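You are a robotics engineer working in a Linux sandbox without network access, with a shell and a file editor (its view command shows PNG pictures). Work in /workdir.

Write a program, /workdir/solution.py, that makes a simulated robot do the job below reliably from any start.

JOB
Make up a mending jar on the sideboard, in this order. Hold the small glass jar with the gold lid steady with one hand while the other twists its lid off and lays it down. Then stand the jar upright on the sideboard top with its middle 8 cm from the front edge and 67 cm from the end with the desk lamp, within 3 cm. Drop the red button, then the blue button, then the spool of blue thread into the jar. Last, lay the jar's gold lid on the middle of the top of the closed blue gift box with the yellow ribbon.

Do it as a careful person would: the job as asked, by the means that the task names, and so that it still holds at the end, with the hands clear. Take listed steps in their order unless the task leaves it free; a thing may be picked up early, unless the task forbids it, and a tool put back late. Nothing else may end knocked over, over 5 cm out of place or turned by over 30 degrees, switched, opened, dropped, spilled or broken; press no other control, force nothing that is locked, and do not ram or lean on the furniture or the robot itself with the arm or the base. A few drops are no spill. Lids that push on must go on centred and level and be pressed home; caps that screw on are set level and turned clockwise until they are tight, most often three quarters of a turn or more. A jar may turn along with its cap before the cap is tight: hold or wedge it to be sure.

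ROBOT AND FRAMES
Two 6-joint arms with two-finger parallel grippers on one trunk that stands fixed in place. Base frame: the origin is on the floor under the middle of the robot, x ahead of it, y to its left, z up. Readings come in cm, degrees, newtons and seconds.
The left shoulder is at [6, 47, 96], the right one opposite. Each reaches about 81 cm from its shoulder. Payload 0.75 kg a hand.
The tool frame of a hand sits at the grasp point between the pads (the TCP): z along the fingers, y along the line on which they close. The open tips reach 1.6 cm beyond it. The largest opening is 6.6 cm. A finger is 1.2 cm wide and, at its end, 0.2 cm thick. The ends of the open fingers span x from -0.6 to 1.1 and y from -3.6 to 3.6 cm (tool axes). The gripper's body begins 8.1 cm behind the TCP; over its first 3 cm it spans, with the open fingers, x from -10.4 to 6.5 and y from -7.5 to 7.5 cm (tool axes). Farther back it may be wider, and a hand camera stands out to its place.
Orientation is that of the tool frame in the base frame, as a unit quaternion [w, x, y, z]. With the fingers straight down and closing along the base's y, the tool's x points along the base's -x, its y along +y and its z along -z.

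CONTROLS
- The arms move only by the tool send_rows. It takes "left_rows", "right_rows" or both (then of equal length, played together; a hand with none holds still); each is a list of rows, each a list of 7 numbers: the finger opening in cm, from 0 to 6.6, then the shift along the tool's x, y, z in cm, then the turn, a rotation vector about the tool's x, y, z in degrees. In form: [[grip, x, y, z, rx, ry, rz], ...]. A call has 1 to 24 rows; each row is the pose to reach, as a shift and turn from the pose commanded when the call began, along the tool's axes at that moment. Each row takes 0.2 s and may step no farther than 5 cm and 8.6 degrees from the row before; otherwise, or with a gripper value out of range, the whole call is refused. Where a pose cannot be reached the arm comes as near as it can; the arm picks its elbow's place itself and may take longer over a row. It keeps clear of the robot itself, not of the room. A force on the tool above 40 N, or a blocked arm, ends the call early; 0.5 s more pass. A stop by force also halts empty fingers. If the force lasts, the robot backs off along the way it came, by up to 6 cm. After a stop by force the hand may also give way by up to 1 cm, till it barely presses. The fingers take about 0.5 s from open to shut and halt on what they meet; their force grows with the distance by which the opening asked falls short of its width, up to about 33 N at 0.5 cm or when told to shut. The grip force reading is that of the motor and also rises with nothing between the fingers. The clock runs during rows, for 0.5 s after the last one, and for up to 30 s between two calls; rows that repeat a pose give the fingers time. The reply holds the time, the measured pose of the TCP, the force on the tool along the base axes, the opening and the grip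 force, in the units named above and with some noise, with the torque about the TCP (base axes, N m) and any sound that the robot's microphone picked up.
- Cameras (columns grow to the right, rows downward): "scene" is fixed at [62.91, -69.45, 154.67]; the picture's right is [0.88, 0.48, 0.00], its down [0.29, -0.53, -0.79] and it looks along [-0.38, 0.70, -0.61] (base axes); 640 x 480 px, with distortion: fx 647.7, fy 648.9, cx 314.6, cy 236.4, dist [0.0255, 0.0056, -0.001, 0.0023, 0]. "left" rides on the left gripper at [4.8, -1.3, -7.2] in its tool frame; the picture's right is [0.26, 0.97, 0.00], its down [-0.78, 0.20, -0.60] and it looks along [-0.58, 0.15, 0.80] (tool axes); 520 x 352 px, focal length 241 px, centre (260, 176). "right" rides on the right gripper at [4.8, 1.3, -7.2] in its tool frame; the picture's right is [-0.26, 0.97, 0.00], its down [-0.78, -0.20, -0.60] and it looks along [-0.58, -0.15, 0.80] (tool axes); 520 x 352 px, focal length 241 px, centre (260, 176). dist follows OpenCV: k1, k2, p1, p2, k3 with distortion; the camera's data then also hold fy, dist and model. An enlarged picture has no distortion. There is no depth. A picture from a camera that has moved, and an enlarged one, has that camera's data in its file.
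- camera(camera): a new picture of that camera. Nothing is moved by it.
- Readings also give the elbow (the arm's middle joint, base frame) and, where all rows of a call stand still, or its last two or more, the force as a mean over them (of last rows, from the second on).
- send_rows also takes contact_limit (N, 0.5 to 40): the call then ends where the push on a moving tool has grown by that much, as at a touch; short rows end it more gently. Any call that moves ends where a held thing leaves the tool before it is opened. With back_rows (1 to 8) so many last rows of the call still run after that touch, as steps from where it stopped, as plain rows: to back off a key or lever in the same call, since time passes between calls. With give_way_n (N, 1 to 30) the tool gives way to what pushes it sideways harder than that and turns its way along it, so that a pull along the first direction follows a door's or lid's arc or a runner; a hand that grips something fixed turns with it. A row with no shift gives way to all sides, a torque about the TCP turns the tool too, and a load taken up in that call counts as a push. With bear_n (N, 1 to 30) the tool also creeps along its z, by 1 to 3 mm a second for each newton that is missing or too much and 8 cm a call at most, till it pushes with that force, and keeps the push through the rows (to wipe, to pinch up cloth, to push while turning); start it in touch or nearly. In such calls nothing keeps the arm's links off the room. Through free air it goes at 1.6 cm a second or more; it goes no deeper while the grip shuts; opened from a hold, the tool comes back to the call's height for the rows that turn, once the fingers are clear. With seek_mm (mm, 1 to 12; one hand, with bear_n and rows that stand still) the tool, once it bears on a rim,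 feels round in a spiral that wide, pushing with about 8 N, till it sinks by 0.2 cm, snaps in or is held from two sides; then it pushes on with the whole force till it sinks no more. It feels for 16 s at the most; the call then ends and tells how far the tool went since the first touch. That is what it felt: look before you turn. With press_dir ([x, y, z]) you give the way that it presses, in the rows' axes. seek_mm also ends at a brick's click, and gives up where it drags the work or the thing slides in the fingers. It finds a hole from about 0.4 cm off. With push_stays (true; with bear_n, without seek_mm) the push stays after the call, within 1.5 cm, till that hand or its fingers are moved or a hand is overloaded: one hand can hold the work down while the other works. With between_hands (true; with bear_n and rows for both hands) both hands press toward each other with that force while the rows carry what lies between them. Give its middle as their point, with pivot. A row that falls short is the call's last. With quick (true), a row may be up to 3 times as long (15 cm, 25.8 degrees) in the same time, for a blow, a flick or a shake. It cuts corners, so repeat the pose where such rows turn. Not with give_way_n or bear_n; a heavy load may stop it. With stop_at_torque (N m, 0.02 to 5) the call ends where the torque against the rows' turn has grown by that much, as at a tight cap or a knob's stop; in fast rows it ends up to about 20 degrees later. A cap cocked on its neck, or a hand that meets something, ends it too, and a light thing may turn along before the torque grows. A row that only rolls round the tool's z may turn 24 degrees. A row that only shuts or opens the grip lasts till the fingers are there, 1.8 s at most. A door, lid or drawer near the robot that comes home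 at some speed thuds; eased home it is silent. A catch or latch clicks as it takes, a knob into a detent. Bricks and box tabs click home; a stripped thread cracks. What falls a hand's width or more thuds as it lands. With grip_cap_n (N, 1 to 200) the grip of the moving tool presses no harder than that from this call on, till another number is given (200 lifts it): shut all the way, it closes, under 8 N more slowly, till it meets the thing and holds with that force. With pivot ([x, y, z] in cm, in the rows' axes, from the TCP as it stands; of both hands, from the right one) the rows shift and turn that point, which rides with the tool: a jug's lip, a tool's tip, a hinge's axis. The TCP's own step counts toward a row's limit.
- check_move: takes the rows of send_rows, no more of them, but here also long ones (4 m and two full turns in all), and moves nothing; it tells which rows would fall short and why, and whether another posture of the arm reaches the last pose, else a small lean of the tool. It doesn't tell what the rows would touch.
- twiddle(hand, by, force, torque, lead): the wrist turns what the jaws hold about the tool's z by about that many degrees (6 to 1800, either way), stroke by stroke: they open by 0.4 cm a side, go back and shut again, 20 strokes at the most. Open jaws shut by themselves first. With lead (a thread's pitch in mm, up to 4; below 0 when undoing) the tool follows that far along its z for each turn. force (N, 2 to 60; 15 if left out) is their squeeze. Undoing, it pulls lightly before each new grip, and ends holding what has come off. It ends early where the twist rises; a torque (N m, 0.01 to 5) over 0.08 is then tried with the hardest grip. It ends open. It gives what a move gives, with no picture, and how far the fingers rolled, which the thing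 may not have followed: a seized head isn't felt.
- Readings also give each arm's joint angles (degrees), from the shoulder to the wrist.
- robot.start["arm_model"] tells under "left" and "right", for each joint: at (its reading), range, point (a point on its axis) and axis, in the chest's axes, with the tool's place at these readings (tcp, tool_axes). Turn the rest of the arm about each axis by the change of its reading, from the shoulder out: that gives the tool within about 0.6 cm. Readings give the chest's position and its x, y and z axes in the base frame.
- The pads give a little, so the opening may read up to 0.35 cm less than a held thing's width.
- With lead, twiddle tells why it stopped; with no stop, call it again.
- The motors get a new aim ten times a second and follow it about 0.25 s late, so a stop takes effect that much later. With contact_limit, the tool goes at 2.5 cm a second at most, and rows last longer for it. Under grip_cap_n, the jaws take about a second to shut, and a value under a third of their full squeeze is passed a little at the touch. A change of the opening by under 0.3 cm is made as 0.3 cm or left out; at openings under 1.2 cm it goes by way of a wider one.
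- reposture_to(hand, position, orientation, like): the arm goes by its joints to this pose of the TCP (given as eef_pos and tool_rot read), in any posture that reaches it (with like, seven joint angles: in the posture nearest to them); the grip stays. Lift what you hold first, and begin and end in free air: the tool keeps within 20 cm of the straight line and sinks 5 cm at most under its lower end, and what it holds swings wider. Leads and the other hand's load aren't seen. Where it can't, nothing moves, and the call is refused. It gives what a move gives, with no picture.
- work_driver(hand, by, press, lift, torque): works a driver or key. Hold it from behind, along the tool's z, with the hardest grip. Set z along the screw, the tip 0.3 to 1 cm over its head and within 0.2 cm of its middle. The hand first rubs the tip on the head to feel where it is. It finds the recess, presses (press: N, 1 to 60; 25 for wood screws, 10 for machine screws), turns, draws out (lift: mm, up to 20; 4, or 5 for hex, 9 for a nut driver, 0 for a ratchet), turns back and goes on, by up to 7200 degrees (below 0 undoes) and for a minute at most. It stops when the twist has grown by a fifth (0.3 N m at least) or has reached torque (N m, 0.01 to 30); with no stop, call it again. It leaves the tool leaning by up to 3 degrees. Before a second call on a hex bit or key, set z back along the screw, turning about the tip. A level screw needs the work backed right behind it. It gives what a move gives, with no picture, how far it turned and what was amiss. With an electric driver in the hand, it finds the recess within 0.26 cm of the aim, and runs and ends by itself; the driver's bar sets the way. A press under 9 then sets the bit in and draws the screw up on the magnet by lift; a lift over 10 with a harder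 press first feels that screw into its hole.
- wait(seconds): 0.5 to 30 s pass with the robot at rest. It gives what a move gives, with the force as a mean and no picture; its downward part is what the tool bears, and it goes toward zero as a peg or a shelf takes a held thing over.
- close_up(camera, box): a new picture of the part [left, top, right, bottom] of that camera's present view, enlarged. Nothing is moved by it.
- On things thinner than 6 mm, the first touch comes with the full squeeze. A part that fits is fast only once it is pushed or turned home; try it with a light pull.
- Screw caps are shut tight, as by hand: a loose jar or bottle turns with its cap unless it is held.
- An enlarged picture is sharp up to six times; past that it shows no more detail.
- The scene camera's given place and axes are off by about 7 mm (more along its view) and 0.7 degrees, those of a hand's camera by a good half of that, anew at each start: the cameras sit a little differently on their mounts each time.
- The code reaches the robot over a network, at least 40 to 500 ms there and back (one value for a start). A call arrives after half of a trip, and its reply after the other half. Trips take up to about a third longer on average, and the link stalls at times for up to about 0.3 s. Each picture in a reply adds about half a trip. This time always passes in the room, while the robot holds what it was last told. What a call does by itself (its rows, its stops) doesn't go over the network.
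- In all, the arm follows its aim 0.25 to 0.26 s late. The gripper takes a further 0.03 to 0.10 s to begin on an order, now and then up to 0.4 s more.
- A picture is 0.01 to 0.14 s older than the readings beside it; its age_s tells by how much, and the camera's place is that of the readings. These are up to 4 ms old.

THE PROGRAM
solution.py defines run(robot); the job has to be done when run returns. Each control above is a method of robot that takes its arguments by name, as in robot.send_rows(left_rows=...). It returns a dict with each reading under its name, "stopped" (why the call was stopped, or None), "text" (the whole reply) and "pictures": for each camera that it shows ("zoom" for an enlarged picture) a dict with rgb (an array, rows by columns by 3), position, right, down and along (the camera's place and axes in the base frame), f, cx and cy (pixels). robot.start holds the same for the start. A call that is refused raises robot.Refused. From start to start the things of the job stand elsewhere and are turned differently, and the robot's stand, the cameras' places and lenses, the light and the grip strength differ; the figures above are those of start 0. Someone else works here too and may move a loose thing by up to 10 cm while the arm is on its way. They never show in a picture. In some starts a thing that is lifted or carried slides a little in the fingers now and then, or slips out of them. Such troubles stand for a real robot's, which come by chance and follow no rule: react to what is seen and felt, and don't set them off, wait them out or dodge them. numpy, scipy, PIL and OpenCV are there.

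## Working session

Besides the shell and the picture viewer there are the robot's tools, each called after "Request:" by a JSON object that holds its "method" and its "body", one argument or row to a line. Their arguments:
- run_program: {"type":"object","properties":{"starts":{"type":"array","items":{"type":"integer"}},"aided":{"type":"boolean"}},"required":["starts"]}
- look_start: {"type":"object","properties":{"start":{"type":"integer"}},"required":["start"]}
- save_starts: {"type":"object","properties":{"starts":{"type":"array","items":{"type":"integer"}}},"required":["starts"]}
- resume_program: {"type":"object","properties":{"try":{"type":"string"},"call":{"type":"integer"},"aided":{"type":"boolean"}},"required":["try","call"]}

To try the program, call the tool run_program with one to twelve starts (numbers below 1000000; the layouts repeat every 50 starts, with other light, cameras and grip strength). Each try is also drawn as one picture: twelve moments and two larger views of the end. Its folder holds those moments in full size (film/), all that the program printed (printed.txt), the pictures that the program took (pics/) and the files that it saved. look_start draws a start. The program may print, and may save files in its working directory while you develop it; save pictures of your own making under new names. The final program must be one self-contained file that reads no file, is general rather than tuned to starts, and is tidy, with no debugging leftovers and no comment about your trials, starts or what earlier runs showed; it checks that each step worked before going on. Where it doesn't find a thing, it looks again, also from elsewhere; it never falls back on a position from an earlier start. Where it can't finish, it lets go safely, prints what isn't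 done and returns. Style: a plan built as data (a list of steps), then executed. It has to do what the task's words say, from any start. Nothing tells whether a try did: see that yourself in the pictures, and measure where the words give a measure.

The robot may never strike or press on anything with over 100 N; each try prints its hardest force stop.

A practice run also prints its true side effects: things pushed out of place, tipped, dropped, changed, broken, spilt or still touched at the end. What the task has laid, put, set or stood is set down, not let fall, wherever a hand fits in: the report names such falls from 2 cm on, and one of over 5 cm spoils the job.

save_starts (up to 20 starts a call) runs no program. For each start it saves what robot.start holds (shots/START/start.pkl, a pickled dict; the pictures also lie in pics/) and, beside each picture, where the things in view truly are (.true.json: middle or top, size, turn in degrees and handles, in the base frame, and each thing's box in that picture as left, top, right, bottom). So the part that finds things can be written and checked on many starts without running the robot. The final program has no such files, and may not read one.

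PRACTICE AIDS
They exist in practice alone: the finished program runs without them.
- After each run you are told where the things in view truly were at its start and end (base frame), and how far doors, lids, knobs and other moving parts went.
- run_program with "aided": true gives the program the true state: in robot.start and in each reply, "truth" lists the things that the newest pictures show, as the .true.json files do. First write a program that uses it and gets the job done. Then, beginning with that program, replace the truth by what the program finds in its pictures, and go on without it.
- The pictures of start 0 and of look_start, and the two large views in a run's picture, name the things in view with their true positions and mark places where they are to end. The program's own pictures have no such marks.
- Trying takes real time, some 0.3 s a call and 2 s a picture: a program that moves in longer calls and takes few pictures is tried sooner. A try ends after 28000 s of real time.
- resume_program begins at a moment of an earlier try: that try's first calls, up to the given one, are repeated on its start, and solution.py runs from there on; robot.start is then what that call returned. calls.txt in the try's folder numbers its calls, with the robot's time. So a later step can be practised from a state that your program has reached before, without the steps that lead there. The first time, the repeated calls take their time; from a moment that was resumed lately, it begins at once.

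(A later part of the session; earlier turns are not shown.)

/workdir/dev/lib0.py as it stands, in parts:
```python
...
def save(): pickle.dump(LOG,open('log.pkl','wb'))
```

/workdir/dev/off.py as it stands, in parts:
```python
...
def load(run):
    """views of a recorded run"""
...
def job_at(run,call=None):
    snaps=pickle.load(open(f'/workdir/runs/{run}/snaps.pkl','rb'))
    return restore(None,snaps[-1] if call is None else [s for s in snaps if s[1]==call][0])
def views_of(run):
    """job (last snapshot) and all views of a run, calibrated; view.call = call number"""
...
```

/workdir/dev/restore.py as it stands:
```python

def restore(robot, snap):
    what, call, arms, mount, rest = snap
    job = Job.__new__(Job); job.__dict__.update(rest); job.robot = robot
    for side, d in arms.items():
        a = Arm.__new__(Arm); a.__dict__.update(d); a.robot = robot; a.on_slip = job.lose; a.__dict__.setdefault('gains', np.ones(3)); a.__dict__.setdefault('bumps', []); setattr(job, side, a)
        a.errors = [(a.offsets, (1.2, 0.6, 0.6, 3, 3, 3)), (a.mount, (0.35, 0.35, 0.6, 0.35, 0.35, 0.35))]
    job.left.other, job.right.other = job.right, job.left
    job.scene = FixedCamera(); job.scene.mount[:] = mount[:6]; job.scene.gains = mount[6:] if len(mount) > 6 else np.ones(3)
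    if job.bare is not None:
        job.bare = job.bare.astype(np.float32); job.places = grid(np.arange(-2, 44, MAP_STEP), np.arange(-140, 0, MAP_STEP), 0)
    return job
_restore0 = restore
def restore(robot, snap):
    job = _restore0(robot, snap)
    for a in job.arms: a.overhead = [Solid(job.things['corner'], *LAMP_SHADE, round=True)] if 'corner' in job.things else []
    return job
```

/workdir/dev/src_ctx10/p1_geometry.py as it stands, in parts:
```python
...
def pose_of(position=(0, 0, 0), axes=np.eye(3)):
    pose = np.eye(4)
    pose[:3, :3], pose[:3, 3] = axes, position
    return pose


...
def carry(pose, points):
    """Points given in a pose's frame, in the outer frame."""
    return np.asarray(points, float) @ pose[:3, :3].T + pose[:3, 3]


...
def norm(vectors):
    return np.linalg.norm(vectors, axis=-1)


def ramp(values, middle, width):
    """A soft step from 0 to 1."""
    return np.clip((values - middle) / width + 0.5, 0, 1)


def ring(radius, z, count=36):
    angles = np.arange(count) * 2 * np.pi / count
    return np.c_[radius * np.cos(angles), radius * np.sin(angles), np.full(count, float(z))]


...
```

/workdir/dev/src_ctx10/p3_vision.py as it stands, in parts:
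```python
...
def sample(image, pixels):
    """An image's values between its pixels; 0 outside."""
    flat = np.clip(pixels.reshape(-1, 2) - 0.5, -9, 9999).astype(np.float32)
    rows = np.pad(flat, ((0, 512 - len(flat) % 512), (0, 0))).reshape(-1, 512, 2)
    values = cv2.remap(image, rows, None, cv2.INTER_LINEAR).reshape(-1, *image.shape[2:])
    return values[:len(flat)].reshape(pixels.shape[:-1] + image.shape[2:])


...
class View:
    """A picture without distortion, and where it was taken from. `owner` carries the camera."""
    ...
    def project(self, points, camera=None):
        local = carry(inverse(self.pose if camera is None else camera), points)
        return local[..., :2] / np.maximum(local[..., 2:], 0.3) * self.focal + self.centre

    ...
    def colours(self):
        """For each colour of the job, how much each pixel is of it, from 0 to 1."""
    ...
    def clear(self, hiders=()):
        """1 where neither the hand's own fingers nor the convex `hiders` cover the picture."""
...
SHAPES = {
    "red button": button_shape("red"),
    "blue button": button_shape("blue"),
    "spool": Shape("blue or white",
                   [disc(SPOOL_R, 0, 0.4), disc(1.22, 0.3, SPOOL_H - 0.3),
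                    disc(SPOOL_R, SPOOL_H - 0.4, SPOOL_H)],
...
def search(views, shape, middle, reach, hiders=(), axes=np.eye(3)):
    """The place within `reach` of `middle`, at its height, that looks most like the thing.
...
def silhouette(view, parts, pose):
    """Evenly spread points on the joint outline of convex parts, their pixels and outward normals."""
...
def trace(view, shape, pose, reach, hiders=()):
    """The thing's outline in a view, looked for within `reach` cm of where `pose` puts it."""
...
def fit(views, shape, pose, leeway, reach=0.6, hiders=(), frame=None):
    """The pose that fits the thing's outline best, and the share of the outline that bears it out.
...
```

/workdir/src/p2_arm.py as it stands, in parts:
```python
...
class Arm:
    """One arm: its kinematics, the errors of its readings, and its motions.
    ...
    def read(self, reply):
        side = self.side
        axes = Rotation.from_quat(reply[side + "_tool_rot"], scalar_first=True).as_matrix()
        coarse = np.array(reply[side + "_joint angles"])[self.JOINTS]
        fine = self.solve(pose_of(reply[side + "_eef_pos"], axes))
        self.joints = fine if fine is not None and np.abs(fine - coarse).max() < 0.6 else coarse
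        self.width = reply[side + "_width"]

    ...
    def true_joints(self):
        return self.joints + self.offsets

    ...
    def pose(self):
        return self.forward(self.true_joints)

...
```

```bash
cd /workdir; cat > dev/u17.py <<'EOF'
exec(open('/workdir/dev/off.py').read())
d='/workdir/runs/'+sys.argv[1];job=job_at(sys.argv[1]);st,log=pickle.load(open(d+'/rec.pkl','rb'));a=job.left
print(a.limits)
for i,(n,kw,r) in enumerate(log):
    if 'left_eef_pos' in r: a.read(r)
    if int(sys.argv[2])<=i+1<=int(sys.argv[3]):
        b=[(t['centre'],t['tilt']) for t in r.get('truth') or [] if t['name']=='coat button' and t['centre'][1]>0]
        print(i+1,n[:6],len(kw.get('left_rows',[])),a.pose[:3,3],a.true_joints[:3].round(),'w',a.width,r.get('left_force'),b,'STOP' if r.get('stopped') else '')
EOF
python3 dev/u17.py 051_start114 228 250; ls runs/051_start114/pics | tail -8; tail -8 runs/051_start114/dbg.txt | cut -c1-200
```

```text
[[-175. -104.    2. -175.    8. -175.]
 [ 175.   70.  178.  175.  126.  175.]]
228 wait 0 [57.21 16.08 86.24] [17. 60. 42.] w 0.0 [33.0, -8.8, -4.6] [([54.1, 10.5, 80.2], 0)] 
229 camera 0 [57.21 16.08 86.24] [17. 60. 42.] w 0.0 None [([54.1, 10.5, 80.2], 0)] 
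230 camera 0 [57.21 16.08 86.24] [17. 60. 42.] w 0.0 None [([54.1, 10.5, 80.2], 0)] 
231 send_r 5 [55.55 12.83 83.63] [20. 62. 44.] w 0.0 [7.4, -2.0, 4.8] [([54.1, 10.5, 80.2], 0)] 
232 wait 0 [55.53 12.81 83.58] [20. 62. 44.] w 0.0 [6.6, -0.8, 4.3] [([54.1, 10.5, 80.2], 0)] 
233 camera 0 [55.53 12.81 83.58] [20. 62. 44.] w 0.0 None [([54.1, 10.5, 80.2], 0)] 
234 send_r 4 [55.03 11.11 82.27] [22. 63. 44.] w 0.0 [-23.9, 9.9, 4.9] [([54.1, 10.5, 80.2], 0)] 
235 send_r 3 [54.97 11.   81.49] [22. 64. 44.] w 0.0 [0.5, 0.8, 5.1] [([54.1, 10.5, 80.2], 0)] 
236 send_r 2 [55.1  10.92 81.43] [22. 64. 43.] w 0.0 [-26.8, 10.2, 8.5] [([54.3, 10.5, 80.2], 0)] 
237 send_r 1 [55.16 10.9  81.43] [22. 65. 43.] w 0.0 [-27.1, 11.2, 7.2] [([54.3, 10.4, 80.2], 0)] 
238 send_r 6 [55.63 10.34 81.3 ] [22. 66. 42.] w 0.0 [-11.0, 6.6, 19.4] [([54.9, 9.8, 80.2], 0)] 
239 send_r 7 [54.89 13.01 81.33] [20. 62. 49.] w 0.0 [21.8, -11.9, 5.2] [([54.1, 12.5, 80.2], 0)] 
240 send_r 6 [55.22 16.7  81.32] [16. 59. 54.] w 0.0 [21.1, -9.8, 5.2] [([54.4, 16.2, 80.2], 0)] 
241 send_r 6 [55.18 19.59 81.32] [14. 58. 58.] w 0.0 [19.7, -9.2, 4.3] [([54.3, 19.1, 80.2], 0)] 
242 send_r 2 [55.29 20.47 81.3 ] [13. 57. 58.] w 0.0 [20.0, -8.8, 5.6] [([54.4, 20.0, 80.2], 0)] 
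243 send_r 6 [55.06 21.68 81.88] [12. 56. 59.] w 0.0 [20.6, -3.3, -7.6] [([54.2, 21.3, 80.9], 14)] 
244 send_r 2 [55.09 21.67 81.94] [12. 56. 59.] w 0.0 [20.1, -4.0, -7.4] [([54.2, 21.3, 80.9], 13)] 
245 send_r 3 [55.13 21.71 83.82] [12. 54. 59.] w 0.0 [8.6, -2.8, -8.3] [([54.2, 21.3, 82.8], 13)] 
246 send_r 4 [54.96 21.72 88.76] [12. 50. 57.] w 0.0 [-2.1, -0.7, -8.3] [([53.9, 21.3, 87.7], 12)] 
247 wait 0 [54.97 21.77 88.83] [12. 50. 57.] w 0.0 [-1.5, -0.2, -7.0] [([54.0, 21.3, 87.8], 11)] 
248 camera 0 [54.97 21.77 88.83] [12. 50. 57.] w 0.0 None [([54.0, 21.3, 87.8], 11)] 
249 send_r 24 [ 33.45  19.03 108.74] [34.  7. 79.] w 0.0 [14.5, -9.3, 6.0] [([33.0, 18.5, 107.4], 57)] 
250 send_r 23 [ 16.1   32.65 114.8 ] [ 56. -33. 103.] w 0.0 [5.8, -5.8, 9.4] [([15.4, 31.8, 113.4], 58)] 
260_left.json
260_left.png
261_scene.json
261_scene.png
264_left.json
264_left.png
279_left.json
279_left.png
spot red button [47.29 15.75 80.  ] [-7.39 -5.46  0.  ] 0.29 [([54.0, 21.3], 87.2, 11), ([31.7, -14.2], 80.0, 0)]
touch plan None -inf
TROUBLE no hand can get at the red button 248
== drop the red button into the jar 248
touch plan None -inf
TROUBLE no hand can get at the red button 248
travel left [ 16.34  32.24 113.99] 13 -0.0 [ 55. -31. 103.  -0. 108.   0.]
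cpu 213 calls 250
```

```bash
cd /workdir; ls runs/051_start264/pics | grep png | tr '\n' ' ' | cut -c1-1500; echo; ls runs/051_start463/pics | grep png | tr '\n' ' ' | cut -c1-900; echo; awk '/TROUBLE the red button is not where/{f=1} f' runs/051_start264/dbg.txt | grep -v -E "settle|in jar|spot jar" | cut -c1-170 | head -50
```

```text
000_left.png 000_right.png 000_scene.png 006_scene.png 010_left.png 015_left.png 020_left.png 024_left.png 028_left.png 032_left.png 037_right.png 041_right.png 044_right.png 048_right.png 051_right.png 060_left.png 061_scene.png 064_left.png 074_left.png 079_left.png 085_right.png 086_scene.png 089_right.png 105_right.png 111_right.png 112_scene.png 123_right.png 126_right.png 131_right.png 132_scene.png 135_right.png 151_right.png 155_right.png 156_scene.png 167_right.png 171_right.png 178_left.png 179_scene.png 183_left.png 191_left.png 192_scene.png 197_left.png 205_left.png 206_scene.png 211_left.png 227_left.png 232_left.png 233_scene.png 236_left.png 253_left.png 254_scene.png 258_left.png 275_left.png 279_left.png 280_scene.png 283_left.png 298_left.png 299_scene.png 303_left.png 309_right.png 313_right.png 317_right.png 319_scene.png 322_left.png 325_left.png 329_left.png 335_right.png 338_right.png 342_right.png 345_right.png 348_right.png 353_right.png 358_left.png 361_left.png 365_left.png 369_left.png 372_left.png 376_left.png 381_right.png 385_right.png 389_right.png 392_right.png 395_right.png 399_right.png 402_scene.png 405_left.png 408_left.png 412_left.png 417_right.png 421_right.png 425_right.png 428_right.png 431_right.png 435_right.png 441_left.png 444_left.png 448_left.png 451_left.png 454_left.png 459_left.png 464_right.png 467_right.png 471_right.png 

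000_left.png 000_right.png 000_scene.png 006_scene.png 010_left.png 016_left.png 021_left.png 025_left.png 029_left.png 033_left.png 038_right.png 042_right.png 045_right.png 049_right.png 053_right.png 060_left.png 061_scene.png 065_left.png 074_left.png 077_left.png 083_right.png 084_scene.png 087_right.png 097_right.png 102_right.png 103_scene.png 112_right.png 115_right.png 119_right.png 120_scene.png 123_right.png 134_right.png 139_right.png 140_scene.png 147_right.png 151_right.png 160_left.png 161_scene.png 165_left.png 172_right.png 175_right.png 180_right.png 182_scene.png 186_left.png 189_left.png 194_left.png 195_scene.png 202_left.png 203_scene.png 207_left.png 214_right.png 217_right.png 221_right.png 223_scene.png 227_left.png 230_left.png 235_left.png 236_scene.png 242_left.png 243_scene.png 246_left.png 263_left.png 264_scene.png 267_left.png 278_left.png 279_scene.png 28

TROUBLE the red button is not where it was 270
== drop the red button into the jar 270
travel left [ 16.31  32.25 113.98] 43 -1.0 [ 55. -31. 103.   0. 108.  -0.]
travel right [ 31.35  -7.37 106.  ] 1 2.5 [57. 23. 57.  0. 99.  2.]
travel right [ 35.7  -18.57 106.  ] 1 2.5 [ 36.   2.  90.  17.  77. -57.]
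travel right [ 26.87  -2.17 106.  ] 1 2.5 [ 68.  24.  57.  -8.  93. 112.]
travel right [ 16.31 -32.27 113.98] 1 2.5 [ 55. -31. 103.  -0. 108.  -0.]
travel left [ 43.79  18.78 106.  ] 1 2.5 [ 37.  24.  57.   0. 100.   2.]
travel left [ 46.1   28.85 106.  ] 1 1.7 [ 17.   7.  84.  16.  78. -55.]
travel left [ 42.05  12.99 106.  ] 1 1.5 [ 46.  24.  57.  -8.  93. 111.]
  level red button [30.39 -9.89 80.  ] [0. 0. 1.] [0. 0. 0. 0.]
  leaning red button [30.39 -9.89 80.  ] [0. 0. 1.] [0. 0. 0. 0.]
recognise red button [30.39 -9.89 80.  ] [0. 0. 1.] [0. 0. 0. 0.] [([31.7, -14.2], 80.0, 0)]
travel left [ 16.31  32.25 113.98] 1 2.5 [ 55. -31. 103.  -0. 108.   0.]
travel right [ 34.47  -9.45 106.  ] 1 2.5 [53. 24. 57.  0. 99.  1.]
travel right [ 44.01 -10.52 106.  ] 1 2.5 [ 38.  25.  57.  15.  85. -48.]
travel right [ 31.87  -5.03 106.  ] 1 2.5 [ 61.  23.  58.  -8.  92. 109.]
  level red button [53.32 13.59 80.  ] [0. 0. 1.] [0.   0.   0.   0.   0.   0.15 0.  ]
  leaning red button [53.39 13.62 80.06] [-0.01  0.01  1.  ] [0.   0.   0.   0.   0.   0.15 0.  ]
recognise red button [53.32 13.59 80.  ] [0. 0. 1.] [0.   0.   0.   0.   0.   0.15 0.  ] [([31.7, -14.2], 80.0, 0)]
travel right [ 41.98 -16.46 106.  ] 1 2.5 [ 40.  24.  57.   0. 100.   1.]
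travel right [ 47.32 -24.68 106.  ] 1 2.5 [ 22.  13.  76.  16.  79. -53.]
travel right [ 39.6  -10.65 106.  ] 1 2.5 [ 50.  24.  57.  -8.  93. 111.]
  level red button [53.17 13.65 80.  ] [0. 0. 1.] [0.   0.   0.58 0.  ]
  leaning red button [53.62 13.62 80.04] [-0.02 -0.06  1.  ] [0.   0.   0.42 0.  ]
recognise red button [53.17 13.65 80.  ] [0. 0. 1.] [0.   0.   0.58 0.  ] [([31.7, -14.2], 80.0, 0)]
travel right [ 16.31 -32.27 113.98] 1 2.5 [ 55. -31. 103.  -0. 108.   0.]
travel left [ 35.84  10.65 106.  ] 1 2.5 [51. 23. 57.  0. 99.  1.]
travel left [ 45.48  12.34 106.  ] 1 2.5 [ 36.  25.  57.  15.  84. -48.]
travel left [ 33.92   5.78 106.  ] 1 2.5 [ 59.  24.  56.  -8.  93. 109.]
  level red button [53.17 13.65 80.  ] [0. 0. 1.] [0.   0.   0.58 0.   0.   0.   0.  ]
  leaning red button [53.62 13.62 80.04] [-0.02 -0.06  1.  ] [0.   0.   0.42 0.   0.   0.   0.  ]
recognise red button [53.17 13.65 80.  ] [0. 0. 1.] [0.   0.   0.58 0.   0.   0.   0.  ] [([31.7, -14.2], 80.0, 0)]
travel left [ 47.91  35.28 106.  ] 1 0.0 [16. 15. 70. -0. 95.  2.]
travel left [ 41.04  46.94 106.  ] 1 -0.3 [ -9.  -9. 103.  17.  76. -60.]
travel left [ 51.12  27.49 106.  ] 87 -0.3 [ 27.  23.  58.  -8.  93. 112.]
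  level red button [54.16 14.28 80.  ] [0. 0. 1.] [0. 0. 0. 0.]
  leaning red button [54.16 14.28 80.  ] [0. 0. 1.] [0. 0. 0. 0.]
recognise red button [54.16 14.28 80.  ] [0. 0. 1.] [0. 0. 0. 0.] [([31.7, -14.2], 80.0, 0)]
travel left [ 16.31  32.25 113.98] 1 2.1 [ 55. -31. 103.  -0. 108.  -0.]
travel right [ 28.91  -5.98 106.  ] 1 2.5 [61. 23. 57. -0. 99.  1.]
travel right [ 37.2   -4.35 106.  ] 1 2.5 [ 48.  25.  57.  14.  84. -46.]
travel right [ 26.63  -2.16 106.  ] 1 2.5 [ 68.  23.  58.  -7.  92. 108.]
  level red button [54.16 14.28 80.  ] [0. 0. 1.] [0. 0. 0. 0. 0. 0. 0.]
  leaning red button [54.16 14.28 80.  ] [0. 0. 1.] [0. 0. 0. 0. 0. 0. 0.]
recognise red button [54.16 14.28 80.  ] [0. 0. 1.] [0. 0. 0. 0. 0. 0. 0.] [([31.7, -14.2], 80.0, 0)]
TROUBLE the red button is nowhere to be seen 350
== drop the red button into the jar 350
travel right [ 31.33  -7.41 106.  ] 1 2.5 [57. 23. 57. -0. 99.  2.]
travel right [ 35.68 -18.61 106.  ] 1 2.5 [ 36.   1.  90.  17.  77. -57.]
```

```bash
cd /workdir; python3 - <<'EOF'
from PIL import Image
fs=['051_start264/pics/299_scene.png','051_start264/pics/303_left.png','051_start264/pics/298_left.png','051_start463/pics/165_left.png','051_start463/pics/207_left.png','051_start264/pics/325_left.png']
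W=Image.new('RGB',(1560,704))
for k,f in enumerate(fs):
    im=Image.open('runs/'+f).convert('RGB').resize((520,352)); W.paste(im,(520*(k%3),352*(k//3)))
W.save('pics/m1.png')
EOF
```

```text
(no output)
```

View /workdir/pics/m1.png

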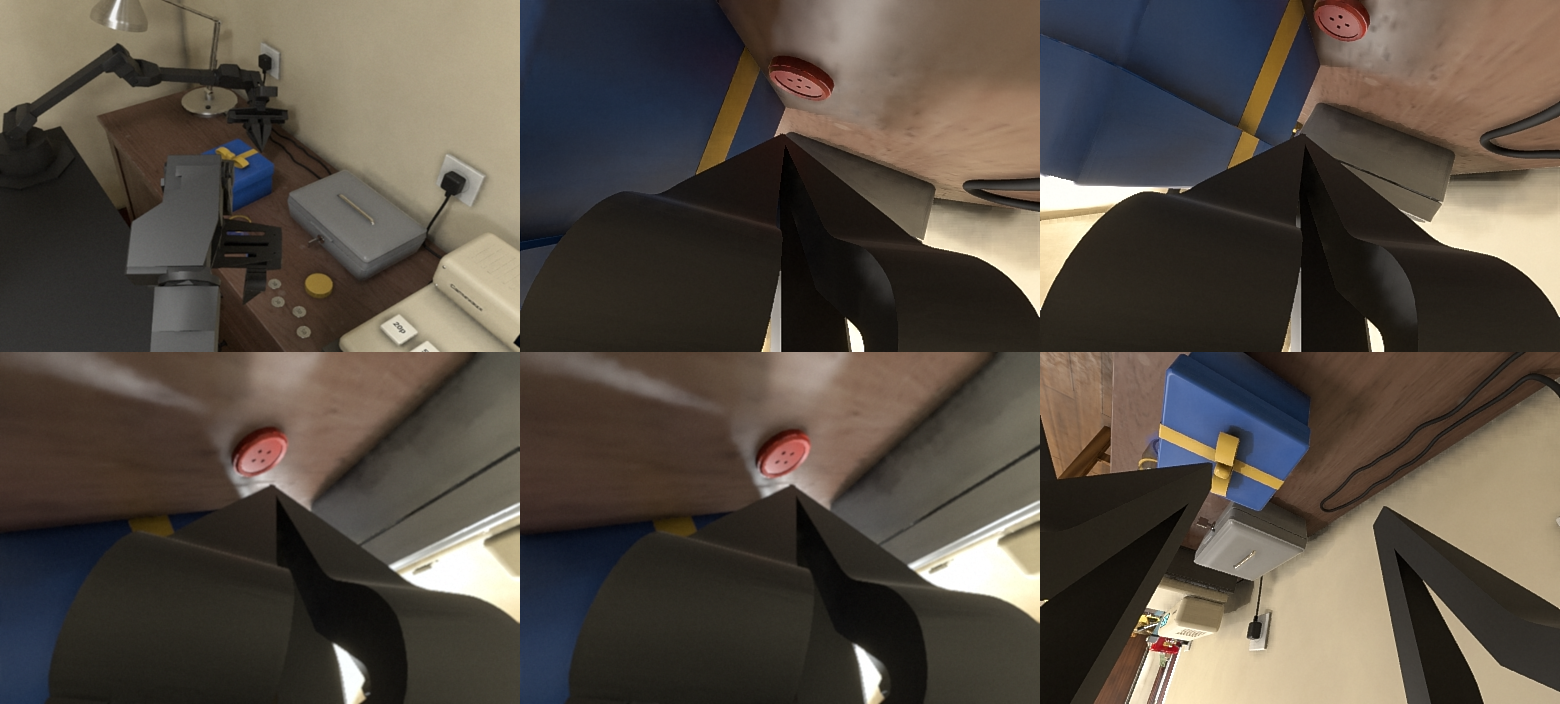

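```bash
cd /workdir; cat dev/off.py; cat > dev/u18.py <<'EOF'
exec(open('/workdir/dev/off.py').read())
from PIL import Image
cases=[('051_start264',None),('051_start463',None),('051_start314',None)]
tiles=[]
for run,_ in cases:
    job=job_at(run);st,log=pickle.load(open('/workdir/runs/'+run+'/rec.pkl','rb'));a=job.left
    n=0
    for i,(nm,kw,r) in enumerate(log):
        if 'left_eef_pos' in r: a.read(r)
        if nm=='camera' and kw['camera']=='left' and a.width<0.2 and a.pose[2,3]<85:
            b=[t['centre'] for t in r['truth'] if t['name']=='coat button' and t['centre'][1]>0]
            if not b: continue
            v=View(r['pictures']['left'],a)
            sh=SHAPES['red button']
            pl,sc=search([v],sh,np.r_[b[0][:2],80],2)
            pose,sup=fit([v],sh,pose_of(np.r_[b[0][:2],80]+[0.3,0,0]),(0.6,0.6,0,0,0,0),0.7)
            pose2,sup2=fit([v],sh,pose,(0.6,0.6,0.5,0,0,0),0.7)
            o=trace(v,sh,pose,0.07)
            print(run,i+1,pose[:3,3],round(sup,2),'share',round(o.share,2),'| free z',pose2[:3,3],round(sup2,2),b[0])
            if n<4 and (i%2==0 or sup<0.25):
                n+=1
                c=v.project(pose[:3,3]).astype(int);K=3
                im=cv2.resize(v.rgb,None,fx=K,fy=K);m=cv2.resize((v.colours['red']*255).astype(np.uint8),None,fx=K,fy=K)
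                for p in silhouette(v,sh.parts,pose)[1]: cv2.circle(im,tuple((p*K).astype(int)),1,(0,255,0),-1)
                for p in o.pixels: cv2.circle(im,tuple((p*K).astype(int)),1,(255,255,0),-1)
                im=np.pad(im,((150,150),(150,150),(0,0)));m=np.pad(m,150)
                y,x=c[1]*K+150,c[0]*K+150
                tiles.append(np.r_[im[y-130:y+130,x-130:x+130],np.dstack([m[y-130:y+130,x-130:x+130]]*3)])
Image.fromarray(np.concatenate(tiles[:7],1)).save('/workdir/pics/m1.png')
EOF
python3 dev/u18.py
```

```text
# offline harness
import sys,pickle,glob,json,os,time
sys.path.insert(0,'/workdir/dev'); from mont import mont; from truth import *
for f in sorted(glob.glob('/workdir/src/p*.py')): exec(compile(open(f).read(),f,'exec'))
np.set_printoptions(precision=2,suppress=True,linewidth=200)
class Fake:
    def __init__(s,st): s.start=st
def start_of(s): return pickle.load(open(f'/workdir/shots/{s}/start.pkl','rb'))
def draw(view,outs=(),pts=(),k=1.):
    im=cv2.resize(view.rgb[...,::-1],None,fx=k,fy=k,interpolation=cv2.INTER_CUBIC).copy()
    for o in outs:
        for u in o.pixels: cv2.circle(im,tuple(int(v) for v in (u*k-.5)*16),12,(0,255,0),-1,cv2.LINE_AA,4)
    for U in pts:
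        for u in np.clip(U,-1e3,3e3): cv2.circle(im,tuple(int(v) for v in (u*k-.5)*16),12,(255,0,255),-1,cv2.LINE_AA,4)
    return im
def D(*a): print(*a)
def load(run):
    """views of a recorded run"""
    st,log=pickle.load(open(f'/workdir/runs/{run}/rec.pkl','rb'));rb=Fake(st)
    own={'left':Arm(rb,'left',None),'right':Arm(rb,'right',None),'scene':FixedCamera()}
    views=[View(st['pictures'][c],own[c]) for c in own]
    for v in views: v.call=0;v.truth=st.get('truth')
    for i,(n,kw,r) in enumerate(log):
        if 'left_eef_pos' in r: own['left'].read(r);own['right'].read(r)
        for k,p in (r.get('pictures') or {}).items():
            v=View(p,own[kw['camera']]);v.call=i+1;v.truth=r.get('truth');views.append(v)
    return own,views,log
def TRUTH(n): return ''

def SNAP(*a): return ''
exec(open('/workdir/dev/restore.py').read())
def job_at(run,call=None):
    snaps=pickle.load(open(f'/workdir/runs/{run}/snaps.pkl','rb'))
    return restore(None,snaps[-1] if call is None else [s for s in snaps if s[1]==call][0])
def views_of(run):
    """job (last snapshot) and all views of a run, calibrated; view.call = call number"""
    job=job_at(run);st,log=pickle.load(open(f'/workdir/runs/{run}/rec.pkl','rb'));own={'left':job.left,'right':job.right,'scene':job.scene};views=[]
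    for i,(n,kw,r) in enumerate(log):
        if 'left_eef_pos' in r: job.left.read(r);job.right.read(r)
        for k,p in (r.get('pictures') or {}).items():
            v=View(p,own[kw['camera']]);v.call=i+1;v.truth=r.get('truth');views.append(v)
    return job,views
051_start264 156 [55.47  8.54 80.  ] 0.3 share 0.33 | free z [55.46  8.4  79.75] 0.33 [55.0, 8.8, 80.2]
051_start264 169 [55.33  8.57 80.  ] 0.29 share 0.32 | free z [55.33  8.41 79.74] 0.3 [54.9, 8.8, 80.2]
051_start264 182 [55.37  8.83 80.  ] 0.55 share 0.57 | free z [55.34  8.59 79.64] 0.56 [54.9, 8.9, 80.2]
051_start264 205 [55.01 11.9  80.  ] 0.59 share 0.64 | free z [54.98 11.86 79.97] 0.59 [54.5, 11.8, 80.2]
051_start264 226 [55.1  11.69 80.  ] 0.26 share 0.31 | free z [55.09 11.58 79.69] 0.31 [54.7, 11.9, 80.2]
051_start264 250 [53.53 13.56 80.  ] 0.3 share 0.68 | free z [53.56 12.98 79.5 ] 0.49 [53.1, 13.8, 80.2]
051_start264 269 [53.86 13.57 80.  ] 0.18 share 0.38 | free z [53.43 12.74 79.52] 0.33 [53.2, 13.8, 80.2]
051_start463 139 [51.1   4.19 80.  ] 0.22 share 0.41 | free z [50.32  3.06 78.83] 0.33 [51.2, 3.9, 80.2]
051_start463 177 [51.13  4.25 80.  ] 0.26 share 0.53 | free z [50.58  3.58 79.45] 0.39 [51.2, 3.9, 80.2]
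051_start463 213 [51.08  4.58 80.  ] 0.35 share 0.33 | free z [50.45  3.35 79.02] 0.48 [51.2, 3.9, 80.2]
051_start314 143 [55.45  8.55 80.  ] 0.22 share 0.25 | free z [55.45  8.44 79.83] 0.25 [55.0, 8.8, 80.2]
051_start314 159 [55.39  8.97 80.  ] 0.41 share 0.46 | free z [55.36  8.56 79.4 ] 0.46 [54.9, 9.1, 80.2]
051_start314 180 [53.41 12.12 80.  ] 0.44 share 0.5 | free z [53.39 11.52 79.44] 0.55 [53.0, 12.4, 80.2]
```

View /workdir/pics/m1.png

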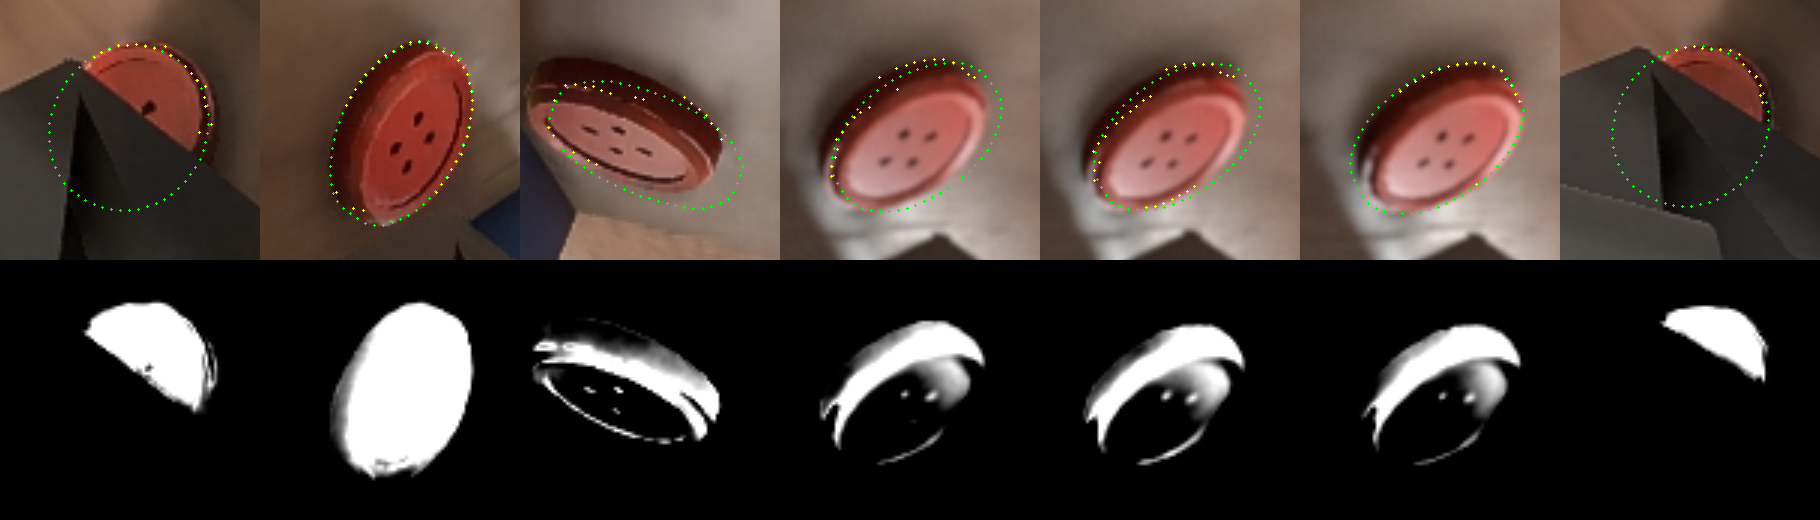

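```bash
cd /workdir; cat > dev/u19.py <<'EOF'
# collect hand views of the red button on the top
exec(open('/workdir/dev/off.py').read())
import copy
out=[]
for run in sorted(os.path.basename(d) for d in glob.glob('/workdir/runs/0[45]*_start*')):
    if not os.path.exists(f'/workdir/runs/{run}/snaps.pkl') or int(run[:3])<44: continue
    try: job,views=views_of(run)
    except Exception as e: print(run,e); continue
    snaps=pickle.load(open(f'/workdir/runs/{run}/snaps.pkl','rb'))
    if len(snaps)<2 or snaps[0][1]!=0 or 'red button' not in snaps[1][4]['things']: continue
    red=snaps[1][4]['things']['red button'][:3,3]
    bs=[t['centre'] for v in views[:16] for t in v.truth or [] if t['name']=='coat button']
    if not bs: continue
    t0=min(bs,key=lambda c:norm(np.array(c[:2])-red[:2]))
    oth=[c for c in bs if norm(np.array(c[:2])-t0[:2])>1]
    for v in views:
        if not v.on_hand: continue
        for t in v.truth or []:
            if t['name']=='coat button' and t['centre'][2]<80.3 and all(norm(np.array(t['centre'][:2])-c[:2])>1 for c in oth) and (oth or norm(np.array(t['centre'][:2])-t0[:2])<1):
                p=np.r_[np.array(t['centre'][:2])+red[:2]-t0[:2],80]
                u=v.project(p)
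                if 10<u[0]<510 and 10<u[1]<340 and (norm(v.pose[:3,3]-p)<22 or v.call%3==0):
                    v.owner=copy.copy(v.owner); v.owner.robot=v.owner.other=v.owner.on_slip=None; v.truth=None
                    out.append((run,v.call,p,v.__dict__.copy()))
                    v.owner=job.left if v.owner.side=='left' else job.right
for o in out: o[3]['owner']={k:o[3]['owner'].__dict__[k] for k in o[3]['owner'].__dict__ if k!='overhead'}
pickle.dump(out,open('/workdir/dev/red.pkl','wb'));print(len(out))
EOF
time python3 dev/u19.py | tail -5; ls -la dev/red.pkl
```

```text
521
-rw-r--r-- 1 agent agent 277163797 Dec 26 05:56 dev/red.pkl
real	0m15.062s
user	0m6.611s
sys	0m3.713s
```

```bash
cd /workdir; cat > dev/u20.py <<'EOF'
exec(open('/workdir/dev/off.py').read())
def red_views():
    for run,call,p,d in pickle.load(open('/workdir/dev/red.pkl','rb')):
        a=Arm.__new__(Arm);a.__dict__.update(d['owner']);v=View.__new__(View);v.__dict__.update(d);v.owner=a
        yield run,call,p,v
if __name__=='__main__':
    rows=[]
    for run,call,p,v in red_views():
        pose,sup=fit([v],SHAPES['red button'],pose_of(p),(0.6,0.6,0,0,0,0),0.7)
        hsv=cv2.cvtColor(v.smooth,cv2.COLOR_RGB2HSV);hsv[...,0]=(hsv[...,0]+60)%360-60
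        cl=v.clear()
        def st(pts):
            u=v.project(carry(pose,pts));m=sample(cl,u)>0.99
            return sample(hsv,u)[m]
        f=st(np.r_[ring(0.9,0.5),ring(0.6,0.5)]);w=st(np.r_[ring(2.1,0),ring(2.4,0)])
        if len(f)<20 or len(w)<20 or sup<0.15: continue
        w=w[(w[:,1]>0.18)&(w[:,0]>-20)&(w[:,0]<40)&(w[:,2]>0.08)]
        if len(w)<10: continue
        rows.append(np.r_[np.median(f,0),np.percentile(w[:,0],[5,50]),np.median(w[:,1:],0),sup])
    R=np.array(rows);print(len(R),'face h s v | wood h5 h50 s v | sup')
    for q in (0,2,10,50,90,98,100): print(q,np.percentile(R,q,axis=0))
    print(R[R[:,1]<0.56][:30])
EOF
python3 dev/u20.py
```

```text
365 face h s v | wood h5 h50 s v | sup
0 [  2.28   0.01   0.12 -17.71   9.97   0.23   0.18   0.17]
2 [ 4.49  0.37  0.3   4.77 17.86  0.27  0.22  0.25]
10 [ 5.11  0.52  0.4   8.26 20.37  0.32  0.27  0.41]
50 [ 6.59  0.7   0.6  18.82 22.2   0.39  0.37  0.87]
90 [ 8.52  0.76  0.79 21.85 25.01  0.43  0.49  1.  ]
98 [55.36  0.78  0.89 23.11 27.    0.48  0.56  1.  ]
100 [221.5    0.8    0.95  25.71  29.91   0.54   0.69   1.  ]
[[  4.62   0.54   0.66  13.02  20.01   0.27   0.44   0.83]
 [  5.3    0.53   0.67  12.58  19.01   0.3    0.48   0.75]
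 [ 65.97   0.01   0.35  16.21  26.6    0.43   0.23   0.26]
 [219.72   0.49   0.3  -13.63  12.48   0.46   0.37   0.25]
 [  7.58   0.47   0.63  21.25  25.6    0.29   0.41   0.67]
 [  4.72   0.55   0.95  14.28  19.03   0.26   0.66   1.  ]
 [ 24.39   0.06   0.3   19.19  20.46   0.35   0.4    0.35]
 [ 28.07   0.34   0.12  18.87  21.13   0.37   0.31   0.41]
 [  4.96   0.54   0.61  19.73  22.02   0.32   0.41   0.48]
 [  5.11   0.34   0.75  10.2   21.93   0.29   0.52   0.34]
 [  3.04   0.48   0.34   7.86  21.83   0.41   0.27   0.25]
 [  5.36   0.54   0.61  17.81  22.11   0.32   0.43   0.44]
 [  6.14   0.36   0.83   9.68  21.81   0.31   0.54   0.42]
 [  7.17   0.54   0.61  21.47  25.47   0.35   0.38   0.81]
 [  5.03   0.45   0.8   17.85  21.59   0.32   0.57   0.45]
 [  5.65   0.54   0.69  12.91  22.28   0.39   0.47   0.58]
 [  4.88   0.54   0.67  13.43  21.61   0.31   0.49   0.62]
 [  4.7    0.42   0.78   8.12  21.22   0.31   0.54   0.42]
 [  4.74   0.48   0.67  19.09  22.26   0.29   0.4    0.48]
 [  5.25   0.52   0.74  11.64  19.69   0.27   0.53   0.67]
 [ 84.73   0.52   0.33  13.88  22.04   0.41   0.27   0.25]
 [  5.62   0.53   0.71  10.66  21.83   0.32   0.5    0.68]
 [  6.03   0.37   0.84  11.23  22.15   0.3    0.58   0.33]
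 [  5.44   0.52   0.88  20.82  23.75   0.28   0.52   0.56]
 [  6.28   0.51   0.72   8.75  21.29   0.35   0.47   0.52]
 [  6.26   0.34   0.72   6.98  21.1    0.34   0.45   0.37]
 [  7.39   0.56   0.66   7.57  21.9    0.36   0.47   0.55]
 [  6.51   0.53   0.64   9.53  21.3    0.36   0.44   0.53]
 [  6.9    0.41   0.7    7.42  21.07   0.35   0.46   0.46]
 [  7.29   0.55   0.65   8.38  21.9    0.36   0.46   0.49]]
```

```bash
cd /workdir; cat > dev/u21.py <<'EOF'
__name__='x';exec(open('/workdir/dev/u20.py').read())
base=SHAPES['red button'];alt=replace(base,colour='reddish')
variants={'a':(11,0.28,0.1),'b':(12,0.33,0.1),'c':(10,0.22,0.1),'d':(11,0.28,0.16)}
rows=[];rng=np.random.default_rng(0);names=[]
for run,call,p,v in red_views():
    hue,vivid,bright=cv2.split(cv2.cvtColor(v.smooth,cv2.COLOR_RGB2HSV));hue=(hue+60)%360-60
    g=pose_of(p+np.r_[rng.normal(size=2)*0.15,0])
    pose,sup=fit([v],base,g,(0.6,0.6,0,0,0,0),0.7)
    row=[sup,norm(pose[:3,3]-p)]
    _,fs=fit([v],base,pose_of(p+[0,4,0]),(0.6,0.6,0,0,0,0),0.7);row.append(fs)
    for k,(h,s,b) in variants.items():
        v.colours['reddish']=np.maximum(v.colours['red'],ramp(hue,-8,4)*(1-ramp(hue,h,4))*ramp(vivid,s,0.1)*ramp(bright,b,0.06))
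        po,su=fit([v],alt,g,(0.6,0.6,0,0,0,0),0.7)
        _,fs=fit([v],alt,pose_of(p+[0,4,0]),(0.6,0.6,0,0,0,0),0.7)
        row+=[su,norm(po[:3,3]-p),fs]
    rows.append(row);names.append((run,call))
R=np.array(rows).reshape(len(rows),-1,3);ok=R[:,:,0].max(1)>0.3
for k,n in enumerate(['old',*variants]):
    print(n,'sup',np.percentile(R[ok,k,0],[1,3,10,25,50]),'err',np.percentile(R[ok,k,1],[50,75,90,97]),'false',np.percentile(R[:,k,2],[90,97,99,100]))
d=R[:,1,0]-R[:,0,0]
for i in np.argsort(d)[:8]: print(names[i],R[i,:,0],R[i,:,1])
for i in np.argsort(-d)[:12]: print(names[i],R[i,:,0],R[i,:,1])
EOF
time python3 dev/u21.py
```

```text
old sup [0.17 0.27 0.38 0.53 0.87] err [0.18 0.33 0.46 0.56] false [0.   0.   0.05 0.15]
a sup [0.3  0.37 0.54 0.77 0.91] err [0.19 0.36 0.48 0.58] false [0.   0.   0.02 0.09]
b sup [0.31 0.37 0.55 0.78 0.92] err [0.2  0.36 0.48 0.57] false [0.   0.   0.01 0.17]
c sup [0.31 0.37 0.53 0.76 0.91] err [0.19 0.36 0.48 0.58] false [0.   0.03 0.07 0.15]
d sup [0.31 0.35 0.53 0.74 0.91] err [0.19 0.36 0.48 0.57] false [0.   0.   0.02 0.09]
('048_start313', 126) [0.94 0.75 0.75 0.75 1.  ] [0.25 0.25 0.28 0.26 0.22]
('047_start264', 185) [0.91 0.74 0.79 0.89 0.79] [0.39 0.41 0.42 0.39 0.4 ]
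('047_start263', 36) [1.   0.83 0.83 1.   0.83] [0.05 0.09 0.08 0.06 0.08]
('050_start463', 114) [1.   0.88 0.88 0.88 0.88] [0.05 0.05 0.05 0.05 0.05]
('044_start214', 159) [0.95 0.85 0.83 0.88 1.  ] [0.4  0.45 0.5  0.39 0.42]
('048_start263', 36) [1.   0.92 0.92 0.92 0.92] [0.07 0.05 0.05 0.05 0.05]
('048_start313', 177) [0.92 0.85 0.95 0.85 0.85] [0.14 0.15 0.14 0.16 0.15]
('048_start263', 117) [0.88 0.81 0.81 0.81 0.88] [0.05 0.1  0.1  0.1  0.1 ]
('044_start221', 12) [0.   1.   0.92 1.   1.  ] [0.1  0.28 0.24 0.3  0.28]
('046_start221', 12) [0.   1.   0.92 0.83 1.  ] [0.16 0.22 0.27 0.29 0.22]
('045_start221', 12) [0.   0.75 0.75 0.75 0.75] [0.16 0.24 0.22 0.18 0.24]
('050_start251', 12) [0.25 1.   0.92 1.   1.  ] [0.09 0.09 0.13 0.01 0.09]
('051_start463', 139) [0.22 0.84 0.78 0.82 0.75] [0.24 0.5  0.51 0.5  0.51]
('051_start463', 177) [0.23 0.83 0.78 0.83 0.83] [0.3  0.51 0.52 0.51 0.51]
('051_start114', 218) [0.24 0.77 0.81 0.62 0.63] [0.44 0.6  0.59 0.6  0.6 ]
('048_start413', 143) [0.37 0.88 0.84 0.93 0.78] [0.33 0.42 0.43 0.42 0.42]
('050_start264', 205) [0.38 0.89 0.89 0.83 0.87] [0.44 0.42 0.42 0.42 0.42]
('051_start264', 269) [0.16 0.67 0.64 0.66 0.5 ] [0.49 0.47 0.47 0.47 0.49]
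('051_start114', 214) [0.23 0.72 0.7  0.68 0.65] [0.46 0.58 0.57 0.58 0.58]
('048_start264', 311) [0.36 0.85 0.84 0.78 0.71] [0.45 0.46 0.46 0.46 0.45]
real	1m56.906s
user	1m50.028s
sys	0m2.215s
```

```bash
cd /workdir; python3 - <<'EOF'
import glob,re,numpy as np
for nm in ['red button','blue button','spool','lid','jar','closed jar']:
    v=[]
    for f in glob.glob('runs/0[45]*/dbg.txt'):
        for l in open(f):
            m=re.match(r'spot '+nm+r' \[.*?\] \[.*?\] ([\d.]+)',l)
            if m: v.append((float(m.group(1)),f))
    v.sort()
    print(nm,len(v),np.percentile([x for x,_ in v],[0,1,3,10,25,50]).round(2),[(x,f[5:-8]) for x,f in v[:7]])
EOF
```

```text
red button 319 [0.   0.2  0.27 0.38 0.49 0.68] [(0.0, '050_start264'), (0.0, '050_start463'), (0.18, '051_start264'), (0.19, '051_start463'), (0.24, '051_start314'), (0.25, '051_start114'), (0.25, '051_start463')]
blue button 119 [0.78 0.82 0.87 0.93 0.96 1.  ] [(0.78, '050_start260'), (0.81, '046_start207'), (0.84, '040_start174'), (0.85, '046_start208'), (0.88, '050_start264'), (0.89, '044_start209'), (0.89, '046_start222')]
spool 105 [0.56 0.58 0.63 0.74 0.94 0.97] [(0.56, '048_start272'), (0.58, '044_start227'), (0.58, '046_start222'), (0.63, '046_start219'), (0.64, '040_start177'), (0.64, '044_start227'), (0.65, '040_start177')]
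lid 307 [0.17 0.4  0.53 0.6  0.72 0.95] [(0.17, '040_start173'), (0.38, '044_start214'), (0.4, '046_start207'), (0.4, '046_start208'), (0.42, '040_start170'), (0.47, '048_start252'), (0.48, '046_start208')]
jar 504 [0.   0.43 0.53 0.67 0.77 0.94] [(0.0, '045_start213'), (0.28, '048_start313'), (0.3, '050_start463'), (0.35, '040_start177'), (0.4, '044_start209'), (0.43, '046_start207'), (0.45, '047_start259')]
closed jar 231 [0.45 0.53 0.58 0.7  0.83 0.9 ] [(0.45, '044_start223'), (0.48, '040_start174'), (0.53, '048_start264'), (0.53, '050_start250'), (0.55, '046_start219'), (0.55, '050_start264'), (0.57, '047_start264')]
```

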